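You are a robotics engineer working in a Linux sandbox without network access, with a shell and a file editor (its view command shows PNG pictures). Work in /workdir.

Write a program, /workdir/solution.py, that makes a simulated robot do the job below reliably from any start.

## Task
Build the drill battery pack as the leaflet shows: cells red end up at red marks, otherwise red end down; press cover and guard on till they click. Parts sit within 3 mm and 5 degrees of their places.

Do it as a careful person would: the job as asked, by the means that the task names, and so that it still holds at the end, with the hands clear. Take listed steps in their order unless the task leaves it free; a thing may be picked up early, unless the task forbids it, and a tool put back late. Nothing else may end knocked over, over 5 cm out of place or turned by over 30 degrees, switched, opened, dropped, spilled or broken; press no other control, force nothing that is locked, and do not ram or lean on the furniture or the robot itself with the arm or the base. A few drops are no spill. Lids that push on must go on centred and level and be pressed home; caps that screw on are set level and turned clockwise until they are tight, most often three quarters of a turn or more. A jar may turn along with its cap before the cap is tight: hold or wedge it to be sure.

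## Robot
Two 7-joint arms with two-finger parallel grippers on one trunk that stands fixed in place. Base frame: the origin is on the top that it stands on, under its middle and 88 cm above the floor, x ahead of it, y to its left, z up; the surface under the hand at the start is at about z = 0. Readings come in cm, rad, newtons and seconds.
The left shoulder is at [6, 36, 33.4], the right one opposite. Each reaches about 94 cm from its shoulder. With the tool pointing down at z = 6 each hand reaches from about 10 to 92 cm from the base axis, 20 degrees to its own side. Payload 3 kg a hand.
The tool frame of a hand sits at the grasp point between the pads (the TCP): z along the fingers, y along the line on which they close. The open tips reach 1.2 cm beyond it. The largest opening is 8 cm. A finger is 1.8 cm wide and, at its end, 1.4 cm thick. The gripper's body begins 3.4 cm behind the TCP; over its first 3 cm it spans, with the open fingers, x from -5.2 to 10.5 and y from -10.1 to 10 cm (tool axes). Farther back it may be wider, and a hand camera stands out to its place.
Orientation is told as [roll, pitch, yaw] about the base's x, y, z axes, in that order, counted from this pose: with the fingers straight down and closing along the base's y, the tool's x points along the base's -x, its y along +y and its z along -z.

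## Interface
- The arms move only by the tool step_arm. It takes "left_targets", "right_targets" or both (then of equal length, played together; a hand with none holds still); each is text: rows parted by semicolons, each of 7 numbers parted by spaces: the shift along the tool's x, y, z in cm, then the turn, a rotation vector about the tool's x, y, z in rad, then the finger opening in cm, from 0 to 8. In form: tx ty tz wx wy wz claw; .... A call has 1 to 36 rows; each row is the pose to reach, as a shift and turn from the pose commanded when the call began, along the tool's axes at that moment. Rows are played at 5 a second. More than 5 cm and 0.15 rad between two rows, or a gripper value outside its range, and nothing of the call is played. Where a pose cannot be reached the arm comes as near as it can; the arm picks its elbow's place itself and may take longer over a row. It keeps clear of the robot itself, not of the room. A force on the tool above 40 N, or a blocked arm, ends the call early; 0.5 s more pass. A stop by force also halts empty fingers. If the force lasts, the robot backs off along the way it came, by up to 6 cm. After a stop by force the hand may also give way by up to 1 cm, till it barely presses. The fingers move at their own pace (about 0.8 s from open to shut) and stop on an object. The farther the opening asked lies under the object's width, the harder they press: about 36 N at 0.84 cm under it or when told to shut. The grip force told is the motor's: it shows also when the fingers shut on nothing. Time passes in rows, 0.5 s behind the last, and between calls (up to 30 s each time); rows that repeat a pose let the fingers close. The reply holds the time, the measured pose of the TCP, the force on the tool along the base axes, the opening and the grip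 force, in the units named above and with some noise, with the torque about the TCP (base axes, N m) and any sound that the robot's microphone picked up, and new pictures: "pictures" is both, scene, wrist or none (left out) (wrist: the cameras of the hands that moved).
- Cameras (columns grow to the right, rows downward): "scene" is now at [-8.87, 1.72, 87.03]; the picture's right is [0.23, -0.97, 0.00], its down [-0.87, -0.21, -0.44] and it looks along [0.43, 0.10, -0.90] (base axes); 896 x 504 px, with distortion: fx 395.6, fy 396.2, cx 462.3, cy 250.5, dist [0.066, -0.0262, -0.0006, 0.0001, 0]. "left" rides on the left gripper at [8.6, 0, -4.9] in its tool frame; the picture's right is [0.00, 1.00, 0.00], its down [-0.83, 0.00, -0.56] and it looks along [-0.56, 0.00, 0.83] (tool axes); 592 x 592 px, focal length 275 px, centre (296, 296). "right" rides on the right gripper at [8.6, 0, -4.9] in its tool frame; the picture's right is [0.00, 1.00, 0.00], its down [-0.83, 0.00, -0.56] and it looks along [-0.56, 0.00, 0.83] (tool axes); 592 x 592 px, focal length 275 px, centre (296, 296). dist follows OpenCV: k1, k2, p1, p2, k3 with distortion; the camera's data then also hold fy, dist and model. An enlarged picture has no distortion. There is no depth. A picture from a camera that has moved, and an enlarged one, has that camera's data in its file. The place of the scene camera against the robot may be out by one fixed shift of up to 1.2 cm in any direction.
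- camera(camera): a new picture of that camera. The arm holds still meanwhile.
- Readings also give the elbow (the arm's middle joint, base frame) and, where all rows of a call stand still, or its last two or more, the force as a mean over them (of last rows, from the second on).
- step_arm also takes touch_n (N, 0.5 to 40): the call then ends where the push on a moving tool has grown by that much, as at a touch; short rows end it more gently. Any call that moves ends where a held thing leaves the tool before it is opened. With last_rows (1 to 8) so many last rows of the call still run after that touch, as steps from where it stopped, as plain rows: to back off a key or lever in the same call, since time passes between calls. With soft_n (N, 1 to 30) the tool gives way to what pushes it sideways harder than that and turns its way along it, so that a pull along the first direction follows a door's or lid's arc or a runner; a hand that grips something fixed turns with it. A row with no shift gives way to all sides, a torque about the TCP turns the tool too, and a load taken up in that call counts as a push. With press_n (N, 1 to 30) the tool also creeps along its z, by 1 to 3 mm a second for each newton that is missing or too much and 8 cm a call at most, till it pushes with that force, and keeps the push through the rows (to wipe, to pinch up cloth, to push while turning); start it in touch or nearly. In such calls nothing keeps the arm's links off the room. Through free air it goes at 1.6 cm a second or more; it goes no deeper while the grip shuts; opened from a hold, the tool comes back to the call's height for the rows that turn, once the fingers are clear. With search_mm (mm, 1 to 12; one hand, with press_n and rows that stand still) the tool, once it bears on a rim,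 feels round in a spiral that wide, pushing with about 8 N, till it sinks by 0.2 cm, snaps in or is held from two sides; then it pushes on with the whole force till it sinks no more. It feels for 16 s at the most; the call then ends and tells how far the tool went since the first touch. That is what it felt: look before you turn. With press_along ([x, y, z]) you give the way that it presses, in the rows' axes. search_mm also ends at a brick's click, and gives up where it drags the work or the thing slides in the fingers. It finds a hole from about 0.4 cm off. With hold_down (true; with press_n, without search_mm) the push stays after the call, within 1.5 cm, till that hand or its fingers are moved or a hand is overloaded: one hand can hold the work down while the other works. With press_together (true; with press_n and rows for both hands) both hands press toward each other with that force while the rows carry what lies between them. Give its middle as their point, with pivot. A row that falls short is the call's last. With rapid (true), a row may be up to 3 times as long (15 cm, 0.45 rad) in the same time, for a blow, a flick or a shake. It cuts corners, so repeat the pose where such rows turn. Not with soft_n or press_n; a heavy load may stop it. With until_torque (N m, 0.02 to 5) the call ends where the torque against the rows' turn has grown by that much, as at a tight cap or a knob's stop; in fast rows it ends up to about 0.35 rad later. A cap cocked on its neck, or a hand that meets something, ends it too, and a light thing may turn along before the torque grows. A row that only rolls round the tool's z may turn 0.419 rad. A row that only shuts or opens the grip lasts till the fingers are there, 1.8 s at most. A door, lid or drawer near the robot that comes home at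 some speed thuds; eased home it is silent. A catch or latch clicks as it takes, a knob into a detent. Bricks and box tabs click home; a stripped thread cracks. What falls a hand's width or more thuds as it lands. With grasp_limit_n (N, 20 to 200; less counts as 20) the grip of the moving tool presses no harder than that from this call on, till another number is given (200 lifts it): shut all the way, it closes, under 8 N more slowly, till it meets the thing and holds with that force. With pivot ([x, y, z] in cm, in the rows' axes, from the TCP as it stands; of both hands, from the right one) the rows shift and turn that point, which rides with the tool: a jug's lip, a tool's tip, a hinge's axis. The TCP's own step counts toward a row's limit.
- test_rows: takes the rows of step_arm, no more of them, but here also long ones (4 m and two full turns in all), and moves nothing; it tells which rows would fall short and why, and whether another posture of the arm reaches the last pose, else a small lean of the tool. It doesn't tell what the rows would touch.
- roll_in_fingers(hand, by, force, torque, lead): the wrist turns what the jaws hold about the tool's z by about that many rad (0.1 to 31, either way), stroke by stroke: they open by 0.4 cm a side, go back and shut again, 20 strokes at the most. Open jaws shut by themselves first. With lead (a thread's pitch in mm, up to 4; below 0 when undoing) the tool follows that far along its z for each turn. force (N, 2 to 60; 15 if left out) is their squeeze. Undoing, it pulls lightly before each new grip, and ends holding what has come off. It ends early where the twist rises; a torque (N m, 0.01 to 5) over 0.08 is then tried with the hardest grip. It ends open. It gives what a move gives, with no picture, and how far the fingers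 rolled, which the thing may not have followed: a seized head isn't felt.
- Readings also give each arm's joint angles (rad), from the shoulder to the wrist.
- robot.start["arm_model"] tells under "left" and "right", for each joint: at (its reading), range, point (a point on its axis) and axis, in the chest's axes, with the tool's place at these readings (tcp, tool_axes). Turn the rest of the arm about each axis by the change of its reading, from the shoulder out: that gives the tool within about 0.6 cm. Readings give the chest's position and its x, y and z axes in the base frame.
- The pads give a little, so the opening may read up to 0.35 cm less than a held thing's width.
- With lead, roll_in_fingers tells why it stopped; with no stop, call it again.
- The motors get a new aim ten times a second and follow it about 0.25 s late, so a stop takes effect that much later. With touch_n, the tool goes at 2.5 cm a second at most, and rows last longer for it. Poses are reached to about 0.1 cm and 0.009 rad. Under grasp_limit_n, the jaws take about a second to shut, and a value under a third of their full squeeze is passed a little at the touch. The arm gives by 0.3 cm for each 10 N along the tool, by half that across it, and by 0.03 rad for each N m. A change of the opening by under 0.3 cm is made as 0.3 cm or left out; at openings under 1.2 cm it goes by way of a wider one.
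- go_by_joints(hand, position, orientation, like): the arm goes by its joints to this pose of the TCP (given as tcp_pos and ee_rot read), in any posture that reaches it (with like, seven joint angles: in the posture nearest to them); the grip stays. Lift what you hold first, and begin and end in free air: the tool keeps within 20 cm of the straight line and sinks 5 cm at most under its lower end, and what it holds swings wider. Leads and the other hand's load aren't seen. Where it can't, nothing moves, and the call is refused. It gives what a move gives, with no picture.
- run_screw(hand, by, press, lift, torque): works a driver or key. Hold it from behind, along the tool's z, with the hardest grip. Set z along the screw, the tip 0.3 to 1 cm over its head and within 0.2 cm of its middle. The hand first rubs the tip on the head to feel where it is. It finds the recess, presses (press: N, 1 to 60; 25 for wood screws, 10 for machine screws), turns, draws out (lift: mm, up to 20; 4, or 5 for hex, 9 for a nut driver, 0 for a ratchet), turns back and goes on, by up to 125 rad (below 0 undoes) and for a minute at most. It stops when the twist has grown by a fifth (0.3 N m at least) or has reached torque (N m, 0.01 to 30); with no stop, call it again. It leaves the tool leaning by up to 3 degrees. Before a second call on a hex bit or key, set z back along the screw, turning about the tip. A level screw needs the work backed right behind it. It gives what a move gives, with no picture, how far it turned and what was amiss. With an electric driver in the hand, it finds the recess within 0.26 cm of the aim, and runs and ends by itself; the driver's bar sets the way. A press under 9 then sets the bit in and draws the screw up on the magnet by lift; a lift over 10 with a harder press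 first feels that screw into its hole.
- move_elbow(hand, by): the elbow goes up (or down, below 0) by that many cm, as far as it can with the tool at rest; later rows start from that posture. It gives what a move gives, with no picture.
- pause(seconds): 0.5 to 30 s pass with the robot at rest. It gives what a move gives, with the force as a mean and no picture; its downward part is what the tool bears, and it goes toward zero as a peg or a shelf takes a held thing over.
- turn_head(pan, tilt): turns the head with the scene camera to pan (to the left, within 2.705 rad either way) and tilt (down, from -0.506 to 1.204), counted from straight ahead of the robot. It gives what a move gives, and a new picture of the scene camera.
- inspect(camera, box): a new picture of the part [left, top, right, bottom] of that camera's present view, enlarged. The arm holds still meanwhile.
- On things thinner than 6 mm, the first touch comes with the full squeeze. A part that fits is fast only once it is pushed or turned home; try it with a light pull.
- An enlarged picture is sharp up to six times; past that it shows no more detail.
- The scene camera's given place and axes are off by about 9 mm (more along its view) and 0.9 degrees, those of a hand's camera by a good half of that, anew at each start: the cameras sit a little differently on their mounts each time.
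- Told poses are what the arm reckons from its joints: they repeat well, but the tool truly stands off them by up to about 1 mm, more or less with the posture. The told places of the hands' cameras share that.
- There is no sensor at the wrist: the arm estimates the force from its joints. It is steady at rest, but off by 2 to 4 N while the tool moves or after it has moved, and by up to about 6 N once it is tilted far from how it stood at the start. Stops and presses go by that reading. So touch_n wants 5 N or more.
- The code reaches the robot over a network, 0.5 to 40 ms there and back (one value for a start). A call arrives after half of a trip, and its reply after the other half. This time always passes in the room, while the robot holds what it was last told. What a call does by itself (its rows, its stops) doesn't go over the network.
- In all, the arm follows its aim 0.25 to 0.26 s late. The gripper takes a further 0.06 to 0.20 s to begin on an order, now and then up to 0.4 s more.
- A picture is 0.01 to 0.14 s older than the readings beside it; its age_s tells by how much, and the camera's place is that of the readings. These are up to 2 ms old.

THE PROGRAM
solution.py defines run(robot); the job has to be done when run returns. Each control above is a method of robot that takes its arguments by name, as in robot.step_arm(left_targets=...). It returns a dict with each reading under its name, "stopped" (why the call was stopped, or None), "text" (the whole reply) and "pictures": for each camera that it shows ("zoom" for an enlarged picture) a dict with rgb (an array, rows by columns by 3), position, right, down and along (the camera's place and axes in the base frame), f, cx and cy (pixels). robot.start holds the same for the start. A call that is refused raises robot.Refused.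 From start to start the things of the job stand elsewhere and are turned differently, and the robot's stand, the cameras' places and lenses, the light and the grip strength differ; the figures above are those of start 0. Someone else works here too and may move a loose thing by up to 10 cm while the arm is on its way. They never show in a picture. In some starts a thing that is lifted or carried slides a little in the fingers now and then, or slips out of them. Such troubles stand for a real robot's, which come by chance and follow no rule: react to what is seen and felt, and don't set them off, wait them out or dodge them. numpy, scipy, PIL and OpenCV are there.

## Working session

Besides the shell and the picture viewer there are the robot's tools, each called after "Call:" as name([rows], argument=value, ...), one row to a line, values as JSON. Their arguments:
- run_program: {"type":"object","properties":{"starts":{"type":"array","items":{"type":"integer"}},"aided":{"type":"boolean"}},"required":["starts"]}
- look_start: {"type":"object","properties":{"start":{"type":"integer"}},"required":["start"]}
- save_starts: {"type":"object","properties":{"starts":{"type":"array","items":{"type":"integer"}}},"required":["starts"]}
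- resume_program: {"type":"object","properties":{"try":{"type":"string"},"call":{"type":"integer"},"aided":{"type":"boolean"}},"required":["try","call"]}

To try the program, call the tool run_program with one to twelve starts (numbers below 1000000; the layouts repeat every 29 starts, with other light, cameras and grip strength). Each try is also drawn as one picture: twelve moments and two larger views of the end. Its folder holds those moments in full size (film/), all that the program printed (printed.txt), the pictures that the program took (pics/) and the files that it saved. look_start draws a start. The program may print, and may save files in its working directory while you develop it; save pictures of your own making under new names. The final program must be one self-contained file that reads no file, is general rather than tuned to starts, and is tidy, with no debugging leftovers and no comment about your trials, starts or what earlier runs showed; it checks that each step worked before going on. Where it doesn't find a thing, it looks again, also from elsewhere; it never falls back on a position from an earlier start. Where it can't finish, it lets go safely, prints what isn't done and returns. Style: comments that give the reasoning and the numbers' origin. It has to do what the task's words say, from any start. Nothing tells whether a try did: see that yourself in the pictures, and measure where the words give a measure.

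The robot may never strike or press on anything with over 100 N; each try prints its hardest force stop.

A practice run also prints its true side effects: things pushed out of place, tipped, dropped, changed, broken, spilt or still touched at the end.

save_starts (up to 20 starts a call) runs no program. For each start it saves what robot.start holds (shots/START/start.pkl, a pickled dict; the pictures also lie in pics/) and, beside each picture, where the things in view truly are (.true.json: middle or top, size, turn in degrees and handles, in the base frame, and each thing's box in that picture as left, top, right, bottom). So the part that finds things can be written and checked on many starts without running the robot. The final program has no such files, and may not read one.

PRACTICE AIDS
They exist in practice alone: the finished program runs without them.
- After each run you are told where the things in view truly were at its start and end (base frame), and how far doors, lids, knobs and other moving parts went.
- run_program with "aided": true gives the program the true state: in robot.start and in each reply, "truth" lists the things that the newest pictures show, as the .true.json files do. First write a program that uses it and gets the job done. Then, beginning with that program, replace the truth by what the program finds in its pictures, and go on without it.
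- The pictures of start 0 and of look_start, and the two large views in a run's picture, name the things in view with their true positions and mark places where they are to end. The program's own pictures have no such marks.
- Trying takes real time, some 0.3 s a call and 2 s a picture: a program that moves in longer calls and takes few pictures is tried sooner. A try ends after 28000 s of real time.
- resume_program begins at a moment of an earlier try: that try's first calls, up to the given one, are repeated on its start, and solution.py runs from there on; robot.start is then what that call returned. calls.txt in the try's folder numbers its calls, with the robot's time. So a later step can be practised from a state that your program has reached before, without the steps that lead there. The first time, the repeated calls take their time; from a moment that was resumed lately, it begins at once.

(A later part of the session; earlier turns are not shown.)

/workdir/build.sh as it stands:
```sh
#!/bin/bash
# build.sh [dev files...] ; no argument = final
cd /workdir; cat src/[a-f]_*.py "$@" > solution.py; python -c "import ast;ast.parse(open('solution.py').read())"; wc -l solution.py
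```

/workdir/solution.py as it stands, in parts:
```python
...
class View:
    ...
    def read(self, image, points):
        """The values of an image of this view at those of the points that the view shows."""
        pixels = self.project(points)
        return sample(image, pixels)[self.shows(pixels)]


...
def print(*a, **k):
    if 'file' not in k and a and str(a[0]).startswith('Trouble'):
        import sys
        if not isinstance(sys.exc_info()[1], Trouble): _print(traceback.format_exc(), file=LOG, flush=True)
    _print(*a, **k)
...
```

```bash
cd /workdir && cat src/b_view.py; sed -n 1,150p src/c_scene.py
```

```text
# ---------------------------------------------------------------- pictures

def ramp(value, low, high):
    return np.clip((value - low) / (high - low), 0, 1)


def tint(rgb, name):
    """How much white-balanced pixels show a colour, from 0 to 1. Ratios keep shadows out of it."""
    r, g, b = rgb[..., 0] + 6, rgb[..., 1] + 6, rgb[..., 2] + 6     # the 6 damps noise in the dark
    if name == 'green':
        return ramp(g / np.maximum(r, b), 1.08, 1.28)
    if name == 'red':
        return ramp((r - g) / r - 2 * np.maximum(g - b, 0) / r, 0.1, 0.26)
    if name == 'blue':
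        return ramp(b / np.maximum(r, 0.9 * g), 1.12, 1.35)
    if name == 'yellow':
        return ramp(g / b, 1.65, 2.05) * ramp(g / r, 0.66, 0.74) * ramp(r / g, 0.92, 1.0)
    if name == 'grey':
        return ramp(np.ptp(rgb, axis=-1) / g, 0.3, 0.2)
    if name == 'cell':
        return np.maximum(tint(rgb, 'green'), tint(rgb, 'red'))
    if name == 'dark':
        return ramp(np.maximum(np.maximum(r, g), b), 100, 70)
    raise ValueError(name)


def finger_blocks(opening):
    """Corners of the pads and of the slanting links behind them, in the tool frame."""
    pad = [(x, y, z) for x in (-0.9, 0.9) for y in (-0.1, 1.4) for z in (-0.9, TIP)]
    link = [(x, y, z) for x in (-1.0, 1.0) for y, z in ((0.8, -0.9), (1.5, 0.0), (1.2, -3.6), (3.0, -2.4), (3.0, -3.6))]
    return [(np.array(part) + (0, opening / 2, 0)) * (1, side, 1) for part in (pad, link) for side in (1, -1)]


class View:
    """A hand camera's picture, with the pose of the tool that it was taken from."""

    def __init__(self, picture, tool, opening, camera):
        self.raw = picture['rgb']
        self.focal = float(picture['f'])
        self.centre = np.array([picture['cx'], picture['cy']]) - 0.5    # arrays count from a pixel's middle
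        self.tool, self.opening, self.camera = tool, opening, camera
        self.cache = {}

    @property
    def frame(self):
        return self.tool @ self.camera.mount

    def pixels(self, local):
        return local[..., :2] / np.maximum(local[..., 2:], 0.3) * self.focal + self.centre

    def project(self, points):
        return self.pixels(apply(inverse(self.frame), points))

    def colours(self, pixels):
        return sample(self.raw, pixels) * self.camera.balance

    def layer(self, name):
        """The tint of the whole picture. It is kept as bytes, for a survey has many layers of many views."""
        if name not in self.cache:
            layer = tint(self.raw * self.camera.balance, name)
            if name != 'dark':                          # in the case's pockets the grain takes on all colours
                layer = layer * ramp(self.raw.max(2), 22, 40)
            if name == 'cell':                          # its grey contacts lie next to its colours
                near = cv2.dilate(cv2.blur(layer, (3, 3)), np.ones((21, 21))) > 0.7
                layer = np.maximum(layer, near * self.layer('grey') * (1 - self.layer('dark')))
            self.cache[name] = np.uint8(255 * layer + 0.5)
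        return self.cache[name] / np.float32(255)

    def hue(self):
        """The logarithms of red to green and of green to blue."""
        return -np.diff(np.log(cv2.blur(self.raw * self.camera.balance, (2, 2)) + 6), axis=2)

    def region(self, points):
        """1 within the picture of the points' convex hull."""
        mask = np.zeros(self.raw.shape[:2], np.uint8)
        local = apply(inverse(self.frame), points)
        if (local[:, 2] > 0.5).any():
            cv2.fillConvexPoly(mask, cv2.convexHull(np.int32(self.pixels(local[local[:, 2] > 0.5]).round())), 1)
        return mask

    def to_grid(self, image, corner, grain, shape, z):
        """The picture laid onto a level grid at height z, with rows along x and columns along y."""
        lens = np.array([[self.focal, 0, self.centre[0]], [0, self.focal, self.centre[1]], [0, 0, 1]])
        grid = np.array([[0, grain, corner[0]], [grain, 0, corner[1]], [0, 0, z], [0, 0, 1]])
        flags = cv2.WARP_INVERSE_MAP + (cv2.INTER_NEAREST if image.dtype == np.uint8 else cv2.INTER_LINEAR)
        return cv2.warpPerspective(image, lens @ inverse(self.frame)[:3] @ grid, shape[::-1], flags=flags)

    def open_part(self):
        """1 where the picture is not covered by the hand's own fingers or body."""
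        if 'open' not in self.cache:
            body = block((-2.2, 2.2), (-10, 10), (-3.6, -3.4), 20)
            covered = sum(self.region(apply(self.tool, part)) for part in finger_blocks(self.opening) + [body])
            self.cache['open'] = cv2.erode(np.float32(covered == 0), np.ones((5, 5)), borderValue=0)
        return self.cache['open']

    def shows(self, pixels):
        return sample(self.open_part(), pixels) > 0.99

    def read(self, image, points):
        """The values of an image of this view at those of the points that the view shows."""
        pixels = self.project(points)
        return sample(image, pixels)[self.shows(pixels)]


def sample(image, pixels):
    """The image's values at pixel places of any shape; zero outside it."""
    flat = pixels.reshape(-1, 2).astype(np.float32)
    width = 4096                                        # OpenCV's maps must stay under 32767 a side
    padded = np.zeros((-(-max(len(flat), 1) // width) * width, 2), np.float32)
    padded[:len(flat)] = flat
    values = cv2.remap(image, padded.reshape(-1, width, 2), None, cv2.INTER_LINEAR)
    return values.reshape((-1,) + image.shape[2:])[:len(flat)].reshape(pixels.shape[:-1] + image.shape[2:])


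class Camera:
    """What is learnt about one hand camera: its pose on the tool and its white balance."""

    def __init__(self):
        self.mount = pose(CAMERA_PLACE, CAMERA_AXES)
        self.balance = np.ones(3, np.float32)


# ---------------------------------------------------------------- outlines and their fit
# An outline is a list of (points, tangents, colour). Seen from the camera, the named colour lies
# to the left of the tangent. 'dark' and 'light' ask for a step in brightness instead.

def rounded_box(middle, half, radius, z, colour, gap=0.4):
    """The rim of a level rounded rectangle, counter-clockwise from above."""
    points, tangents = [], []
    for quarter in range(4):
        a, b = half if quarter % 2 == 0 else half[::-1]
        along = np.linspace(-1, 1, int(2 * (b - radius) / gap) + 3)[1:-1] * (b - radius)
        arc = np.linspace(0, PI / 2, int(1.6 * radius / gap + 0.5) + 2)[1:-1]
        side = np.r_[np.c_[np.full(len(along), a), along],
                     np.c_[a - radius + radius * np.cos(arc), b - radius + radius * np.sin(arc)]]
        direction = np.r_[np.tile([0, 1], (len(along), 1)), np.c_[-np.sin(arc), np.cos(arc)]]
        spin = turn(z=quarter * PI / 2)[:2, :2].T
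        points.append(side @ spin + middle)
        tangents.append(direction @ spin)
    points, tangents = np.concatenate(points), np.concatenate(tangents)
    return np.c_[points, np.full(len(points), z)], np.c_[tangents, np.zeros(len(points))], colour


CASE_OUTLINE = ([rounded_box((k * PITCH, 0), MARK_HALF, 0, 0, 'light') for k in range(-2, 3)]
                + [rounded_box((k * PITCH, y), (POCKET_HALF,) * 2, 0.73, 0, 'dark')
                   for k in range(-2, 3) for y in (-ROW, ROW)]
                + [rounded_box((0, 0), CASE_HALF, 0.4, 0, 'any')])


def corner_points(prism):
    """Points on the rounded corners of a prism's plan."""
    x, half, radius = prism[:3]
    angles = np.arange(0.025, 2 * PI, 0.05)
    ring = np.c_[np.cos(angles), np.sin(angles)]
    return np.sign(ring) * np.subtract(half, radius) + radius * ring + (x, 0)


def hull_points(prism, frame):
    plan = corner_points(prism)[::4]
    return apply(frame, np.r_[np.c_[plan, np.full(len(plan), prism[3])], np.c_[plan, np.full(len(plan), prism[4])]])


def silhouette(prism, eye):
    """The edges of a prism between the faces that the eye sees and those that it does not."""
    x, half, radius, low, high, colour = prism
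    points, tangents, _ = rounded_box((x, 0), half, radius, 0, colour, 0.25 if half[0] < 2 else 0.5)
    facing = np.cross(eye - points, tangents)[:, 2] > 0
    pieces = [(points[facing != seen] + (0, 0, z), tangents[facing != seen] * (way if seen else -way), colour)
              for z, seen, way in ((high, eye[2] > high, 1), (low, eye[2] < low, -1))]
    if facing.any() and high - low > 1:
        plan, heights = corner_points(prism), np.arange(low + 0.25, high - 0.2, 0.25)
        bearing = np.angle(((plan - eye[:2]) @ (1, 1j)) / (x - eye[:2] @ (1, 1j)))
        for spot, way in ((plan[bearing.argmin()], 1), (plan[bearing.argmax()], -1)):
            line = np.c_[np.tile(spot, (len(heights), 1)), heights]
            pieces.append((line, np.tile((0, 0, way), (len(line), 1)), colour))
    return pieces


def cell_outline(eye, focal):
    """A cell's bevelled silhouette, the edge of its red band and the contact on the end in view."""
    pieces = silhouette(SHAPES['cell'][0], eye)
    for points, tangents, _ in pieces[:2]:              # of the bevel's two circles the outer one shows
        normals = np.cross(tangents, eye - points)
        narrow = abs(normals[:, 2]) > np.linalg.norm(normals[:, :2], axis=1)
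        points *= np.where(narrow[:, None], (1 - BEVEL / CELL_R, 1 - BEVEL / CELL_R, 1), (1, 1, 1 - BEVEL / CELL_HALF))
    points, tangents, _ = rounded_box((0, 0), (CELL_R,) * 2, CELL_R, BAND, 'red', 0.25)
    near = np.cross(unit(eye - points), tangents)[:, 2] > 0.15
    pieces.append((points[near], tangents[near], 'red'))
    end = np.sign(eye[2])
    radius = CONTACT_R[int(end > 0)]
    if (CELL_R - radius) * focal / length(eye) < 3.5:   # so thin a ring round the contact is a blur
        del pieces[int(end < 0)]
    elif abs(eye[2]) - CELL_HALF > 0.3 * length(eye):
        points, tangents, _ = rounded_box((0, 0), (radius,) * 2, radius, end * CELL_HALF, 'cell', 0.25)
        pieces.append((points, -end * tangents, 'cell'))
    return pieces


def outline_of(kind, eye, focal):
    """A part's outline for an eye at this place in the part's frame."""
    if kind == 'case':
        return CASE_OUTLINE
    if kind == 'cell':
        return cell_outline(eye, focal)
    pieces = [piece for prism in SHAPES[kind] for piece in silhouette(prism, eye)]
    if kind == 'cover':
        pieces.append(rounded_box((TOWER_X, 0), CHIMNEY_BORE, 0, CHIMNEY_TOP, 'dark', 0.25))
    return pieces


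def find_edges(view, frame, kind, reach, floor, coloured):
    """Looks for the edge of each outline point above the floor, within reach (cm) across it.

    Returns the points in view, the edges' normals in the picture, the edges' places along those
    normals, and which of them were found.
    """
    to_camera = inverse(view.frame) @ frame
    outline = outline_of(kind, inverse(to_camera)[:3, 3], view.focal)
    points = np.concatenate([piece[0] for piece in outline])
    tangents = np.concatenate([piece[1] for piece in outline])
    names = np.concatenate([[piece[2]] * len(piece[0]) for piece in outline])
    local = apply(to_camera, points)
    spots = view.pixels(local)
    along = unit(view.pixels(apply(to_camera, points + 0.01 * tangents)) - spots)
    normals = along[:, ::-1] * (-1, 1)                  # these point away from the named colour
    keep = (local[:, 2] > 1) & (apply(frame, points)[:, 2] > floor)
    keep &= view.shows(spots + 3 * normals) & view.shows(spots - 3 * normals)
    points, names, spots, along, normals = points[keep], names[keep], spots[keep], along[keep], normals[keep]
    if not keep.any():
        return points, normals, np.zeros(0), np.zeros(0, bool)
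    width = np.clip(reach * view.focal / np.median(local[keep, 2]), 2, 40)
    offsets = np.arange(-int(width) - 3, int(width) + 3.1, 0.5)
    across = spots[:, None] + normals[:, None] * offsets[:, None]
    profile = sum(view.colours(across + k * along[:, None]) for k in (-1.5, 0, 1.5)) / 3
    # Steps are taken over 2 px; the colours on both sides are read 2.5 px from the edge.
    strength = np.linalg.norm(profile[:, 7:-3] - profile[:, 3:-7], axis=2)
    inner, outer, offsets = profile[:, :-10], profile[:, 10:], offsets[5:-5]
    fits = np.ones_like(strength)
    for name in set(names):
        rows = names == name
        if name in ('dark', 'light'):
            brighter = inner[rows].max(2) > outer[rows].max(2)
            fits[rows] = brighter == (name == 'light')
        elif name != 'any' and coloured:
            fits[rows] = tint(inner[rows], name) * (1 - 0.8 * tint(outer[rows], name))
    peak = (strength[:, 1:-1] >= strength[:, :-2]) & (strength[:, 1:-1] > strength[:, 2:])
    peak &= strength[:, 1:-1] > (5 if coloured else 15)     # with no colour to go by, edges must outdo the grain
    peak &= view.shows(across[:, 6:-6]) & (fits[:, 1:-1] > 0.12)
    merit = peak * np.sqrt(strength[:, 1:-1]) * fits[:, 1:-1] / (1 + (offsets[1:-1] / width) ** 2)
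    best, each = merit.argmax(1) + 1, np.arange(len(points))
    before, top, after = (strength[each, best + k] for k in (-1, 0, 1))
    fine = 0.25 * (before - after) / np.minimum(before - 2 * top + after, -1e-6)    # the parabola's crest
    return points, normals, (spots * normals).sum(1) + offsets[best] + fine, merit.max(1) > 0


def fit_part(views, kind, guess, spread, reaches=(0.5, 0.25, 0.12), axes=np.eye(3), floor=-9.0, coloured=True):
    """Moves a part from the guessed pose until its outline lies on the pictures' edges.

    spread tells how far it is expected from there: three shifts and three turns, along axes.
    Returns the pose and the share of the outline in view that has an edge within 0.06 cm or 1 px.
    """
    spread, x, hinge = np.asarray(spread, float), np.zeros(6), pose(guess[:3, 3], axes)
    part = inverse(hinge) @ guess
    for reach in reaches:
        edges, scale, total = [], [], 0
        for view in views:
            to_hinge = inverse(view.frame) @ hinge
            points, normals, places, found = find_edges(view, hinge @ step(x) @ part, kind, reach, floor, coloured)
            edges.append((view, to_hinge, apply(part, points[found]), normals[found], places[found]))
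            scale.append(view.focal / apply(to_hinge @ step(x) @ part, points[found])[:, 2])
            total += len(points)
        scale = np.concatenate(scale)
        if len(scale) < 12:
            return guess, 0.0

        def misses(x):
            move = step(x)
            return np.concatenate([(view.pixels(apply(to_hinge @ move, points)) * normals).sum(1) - places
                                   for view, to_hinge, points, normals, places in edges])

        slope = np.array([misses(x + 1e-4 * row) - misses(x) for row in np.eye(6)]).T / 1e-4
        for tolerance in (reach / 2, reach / 4, reach / 6, reach / 6):
            # Cauchy weights. Neighbouring points err together, so each counts as 1 px of noise.
            miss = misses(x)
            weight = 1 / (1 + (miss / np.maximum(tolerance * scale, 0.5)) ** 2)
            x = x - np.linalg.solve(slope.T * weight @ slope + np.diag(spread ** -2),
                                    slope.T * weight @ miss + x / spread ** 2)
    return hinge @ step(x) @ part, float((abs(misses(x)) < np.maximum(0.06 * scale, 1)).sum() / total)


def calibrate(camera, sightings):
    """Sets the camera's mount so that the sightings (view, case's pose in the camera's frame) agree.

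    Returns the level case's pose and the typical disagreement that is left, in cm.
    """
    nominal = pose(CAMERA_PLACE, CAMERA_AXES)
    first = sightings[0][0].tool @ nominal @ sightings[0][1]
    guess = shift(*first[:2, 3], CASE_TOP) @ turn(z=heading(first))
    spots = block((-6, 6), (-3, 3), (0, 0), 6)

    def misses(x):
        case, mount = guess @ step([*x[:3], 0, 0, x[3]]), nominal @ step(x[4:])
        return np.array([np.cross(unit(apply(seen, spots)), apply(inverse(view.tool @ mount) @ case, spots))
                         for view, seen in sightings])

    # The data sheet's mount errors are 5 mm and half a degree; the case's height is known well.
    # A good sighting is right to 0.03, and arcsinh keeps a bad one from counting for much more.
    spread = np.array([2, 2, 0.05, 0.2] + [0.6] * 3 + [0.01] * 3)
    x = least_squares(lambda x: np.r_[np.arcsinh(misses(x).ravel() / 0.03), x / spread], np.zeros(10), x_scale=spread).x
    camera.mount = nominal @ step(x[4:])
    for view, _ in sightings:
        view.cache.pop('open', None)
    return guess @ step([*x[:3], 0, 0, x[3]]), np.median(np.linalg.norm(misses(x), axis=2))


def find_case(view, around, span):
    """Matches the bright strip of marks on its dark block against the picture, laid flat."""
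    grain = 0.15
    ticks = np.arange(-span, span, grain)
    x, y = np.meshgrid(around[0] + ticks, around[1] + ticks, indexing='ij')
    spots = view.project(np.dstack([x, y, np.full_like(x, CASE_TOP)]))
    flat = np.where(view.shows(spots), np.sqrt(view.colours(spots).max(2)), 12).astype(np.float32)
    u, v = np.meshgrid(*[np.arange(-60, 61) * grain] * 2, indexing='ij')
    best = (0.0, None)
    for yaw in np.radians(np.arange(-135, -44, 3)):     # its label faces the robot, give or take
        a, b = u * np.cos(yaw) + v * np.sin(yaw), v * np.cos(yaw) - u * np.sin(yaw)
        face = (abs(a) < CASE_HALF[0] - 0.3) & (abs(b) < CASE_HALF[1] - 0.3)
        strip = (abs(a) < 2.5 * PITCH) & (abs(b) < MARK_HALF[1])
        marks = strip & (abs((a / PITCH + 0.5) % 1 - 0.5) < MARK_HALF[0] / PITCH)
        pattern = np.where(face, marks - marks[face].mean(), 0).astype(np.float32)
        mean, power = (cv2.filter2D(image, -1, np.float32(face / face.sum())) for image in (flat, flat ** 2))
        match = cv2.filter2D(flat, -1, pattern / length(pattern)) / np.sqrt(face.sum() * (power - mean ** 2 + 1))
        spot = np.unravel_index(match.argmax(), match.shape)
        if match[spot] > best[0]:
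            best = (match[spot], shift(x[spot], y[spot], CASE_TOP) @ turn(z=yaw))
    return best[1] if best[0] > 0.6 else None


def mark_colours(views, case):
    """The colour of each pocket's mark, by (column, row); read beside its printed sign."""
    colours = {}
    for column, row in product(range(-2, 3), (-1, 1)):
        spots = apply(case, [(column * PITCH + x, row * 0.43, 0) for x in (-0.8, -0.65, 0.65, 0.8)])
        seen = [view.read(view.raw, spots) * view.camera.balance for view in views]
        colours[column, row] = np.median(np.concatenate(seen), axis=0)
    return colours



# ---------------------------------------------------------------- finding the parts

CORNER, EXTENT = np.array([4.0, -46.0]), np.array([70.0, 116.0])    # the stretch of bench that the arms work on
FAR_SIDE = 54                       # behind this x stand tall machines with levers, so swings stay short of it
COUNTS = {'cover': 1, 'plate': 1, 'guard': 1, 'cell': 10}
VOXEL = 0.3                         # fine enough to tell two cells apart that touch
HOLLOW = 1.25                       # rim over middle in brightness: 1 on the guard's closed side, 1.5 on its open one
# The turns with which a part can rest flat, each as well as its flipped twin.
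RESTS = {'cell': [(0, 0, 0), (PI / 2, 0, 0)], 'guard': [(0, 0, 0), (PI / 2, 0, 0), (0, PI / 2, 0)],
         'plate': [(0, 0, 0)], 'cover': [(0, 0, 0)]}
# The spread of a fit in which a part may only slide and turn on its ground.
RESTING = [0.5, 0.5, 0.03, 0.004, 0.004, 0.15]


class Part:
    def __init__(self, kind, frame):
        self.kind, self.frame = kind, frame

    @property
    def upright(self):
        return abs(self.frame[2, 2]) > 0.97


def probes(kind, grow):
    """A few rings of points round a part's main body, this far outside its walls."""
    _, half, radius, low, high, _ = SHAPES[kind][0]
    heights = np.linspace(low + 0.2 * (high - low), high - 0.1, 2 if high - low < 2 else 3)
    return np.concatenate([rounded_box((0, 0), np.add(half, grow), max(radius + grow, 0), z, '', 0.6 * half[1])[0]
                           for z in heights])


def middle(kind):
    """The middle of a part's main body, in its frame."""
    return shift(z=np.mean(SHAPES[kind][0][3:5]))


def find_lumps(masks, size):
    """The spots up to 9 over the bench at which the views' masks agree on a thing of this half size, and how well.

    A part is a small lump of its colour. Larger things of that colour fill its surroundings too.
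    """
    shape = tuple(int(n) for n in EXTENT / VOXEL)
    sums = np.zeros((*shape, int(9 / VOXEL), 2), np.float32)
    for view, mask in masks.items():
        image = np.dstack([mask * view.open_part(), view.open_part()])
        for level in range(sums.shape[2]):
            sums[:, :, level] += view.to_grid(image, CORNER, VOXEL, shape, level * VOXEL)
    volume = sums[..., 0] / np.maximum(sums[..., 1], 2)     # one view alone proves nothing
    lumps = (ndimage.uniform_filter(volume, (int(1.4 * size[1] / VOXEL),) * 2 + (5,))
             - 0.8 * ndimage.uniform_filter(volume, int((2 * size[0] + 2.4) / VOXEL)))
    return np.argwhere(lumps > 0.3) * VOXEL + (*CORNER, 0), lumps[lumps > 0.3]


def contrast(masks, bodies, width):
    """How much more of the views' masks lies this far inside the silhouettes of convex point sets than outside."""
    ways, total = np.array([way[:2, 0] for way in spun(np.eye(4), 12)]).T, 0
    for view, mask in masks.items():
        spots = view.project(bodies)
        corners = np.take_along_axis(spots, (spots @ ways).argmax(1)[..., None], 1)
        outline = np.concatenate([corners, (corners + np.roll(corners, 1, 1)) / 2], 1)
        distance = length(view.frame[:3, 3] - bodies[0, 0])
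        out = unit(outline - outline.mean(1, keepdims=True)) * width * view.focal / distance
        total += (sample(mask, outline - out) - 0.7 * sample(mask, outline + out)).mean(1)
    return total


def shown(views, points, colour):
    """The share of these points that have the colour, in the views that hold them."""
    return np.concatenate([view.read(view.layer(colour), points) for view in views] + [[0]]).mean()


def ring(radius, z):
    return rounded_box((0, 0), (radius, radius), radius, z, '')[0]


def flipped(kind, frame):
    return frame @ middle(kind) @ turn(x=PI) @ inverse(middle(kind))


def redness(views, frame):
    """How red the end of a cell looks that its z points to."""
    return shown(views, apply(frame, ring(0.85, CELL_HALF - 0.3)), 'red')


def hollowness(views, frame):
    """How much brighter than its middle the rim of the guard's underside looks, or None if no view shows that side."""
    rim, within = (apply(frame, rounded_box((0, 0), np.subtract(GUARD_HALF, inset), 0.1, 0, '')[0])
                   for inset in (0.15, 0.6))
    ratios = [np.median(view.colours(view.project(rim))[:, 0]) / np.median(view.colours(view.project(within))[:, 0] + 1)
              for view in views if unit(view.frame[:3, 3] - frame[:3, 3]) @ frame[:3, 2] < -0.35]
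    return np.median(ratios) if ratios else None


def right_way(views, kind, frame):
    """A pose or its flipped twin, so that z points to a cell's red end, or to the guard's closed side."""
    upper, lower = sorted((frame, flipped(kind, frame)), key=lambda each: -each[2, 2])
    if kind == 'cell':                                  # of a standing cell only the upper end is sure to show
        return upper if redness(views, upper) > (0.4 if upper[2, 2] > 0.7 else redness(views, lower)) else lower
    if kind == 'guard':
        return max((upper, lower), key=lambda each: hollowness(views, each) or HOLLOW)
    return upper


def bare_wood(view, on_board, bench, board):
    """Where a picture shows the bench or the board, given their hues.

    Shade, glare and warm sunlight only scale a hue: the bench's by 0.75 to 2.1. Paper stays under 0.7.
    """
    hue = view.hue()

    def like(reference, low, high):
        scale = hue @ reference / (reference @ reference)
        return (scale > low) & (scale < high) & (np.linalg.norm(hue - scale[..., None] * reference, axis=2) < 0.06)

    return like(bench, 0.72, 2.1) | on_board & like(board, 0.7, 1.22)


class Scene:
    """What is known of the bench: the case, the loose parts, and a height map of all other things."""

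    GRAIN = 0.15
    LEVELS = np.r_[0.25:10:0.25, 10:18.1:1]             # close together where the hand passes

    def __init__(self, case):
        self.case, self.parts = case, []
        self.packed = {}                                # the parts that are in the pack, by step
        self.shape = tuple(int(n) for n in EXTENT / self.GRAIN)
        self.places = CORNER + self.GRAIN * np.indices(self.shape).transpose(1, 2, 0)
        self.free = np.tile(self.inside(BOARD, self.places), (len(self.LEVELS), 1, 1))    # the board holds only the job
        self.hues, self.others, self.tall = None, None, False

    def inside(self, fitting, places, margin=0.0):
        (x0, x1), (y0, y1), _ = fitting
        x, y = np.moveaxis((np.asarray(places)[..., :2] - self.case[:2, 3]) @ self.case[:2, :2], -1, 0)
        return (x > x0 - margin) & (x < x1 + margin) & (y > y0 - margin) & (y < y1 + margin)

    def floor(self, part):
        """The height under which a part's outline is hidden: cells stand in the tray's pockets."""
        return TRAY[2] + 0.4 if part.kind == 'cell' and part.upright and self.inside(TRAY, part.frame[:3, 3]) else -9

    def guess_pose(self, masks, kind, place, rest):
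        """A rough pose for a part near a place, by a random search that narrows round by round.

        It rests flat in the given way, or with no rest given, anyhow and at any height.
        """
        random, prism, count = np.random.default_rng(0), SHAPES[kind][0], 200 if rest else 1000
        size, body = prism[1][0], apply(inverse(middle(kind)), hull_points(prism, np.eye(4))[::3])
        turns = (Rotation.from_rotvec(np.outer(random.uniform(-PI, PI, count), (0, 0, 1)))
```

```bash
cd /workdir && ./build.sh && cat > tmp/lint.py <<'EOF'
import ast,re,collections
src=open('/workdir/solution.py').read(); tree=ast.parse(src)
print('max col',max(map(len,src.split('\n'))))
words=collections.Counter(re.findall(r'[A-Za-z_]\w*',src))
for n in ast.walk(tree):
    names=[]
    if isinstance(n,(ast.FunctionDef,ast.ClassDef)): names=[n.name]
    elif isinstance(n,ast.Name) and isinstance(n.ctx,ast.Store): names=[n.id]
    elif isinstance(n,ast.alias): names=[n.asname or n.name]
    elif isinstance(n,ast.Attribute) and isinstance(n.ctx,ast.Store): names=[n.attr]
    for x in names:
        if words[x]<2 and not x.startswith('__') and x!='_': print('unused',x,getattr(n,'lineno',''))
for i,l in enumerate(src.split('\n'),1):
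    if re.search(r'\bopen\(|pickle|truth|debug|TODO|trial|\brun \d|start \d|print\(',l): print(i,l.strip()[:110])
EOF
python tmp/lint.py; cp solution.py bak/final_A.py
```

```text
2089 solution.py
max col 120
2059 print(f'Trouble: {trouble}.')
2072 print(f'Trouble: {trouble}.')
2089 print(job.report())
```

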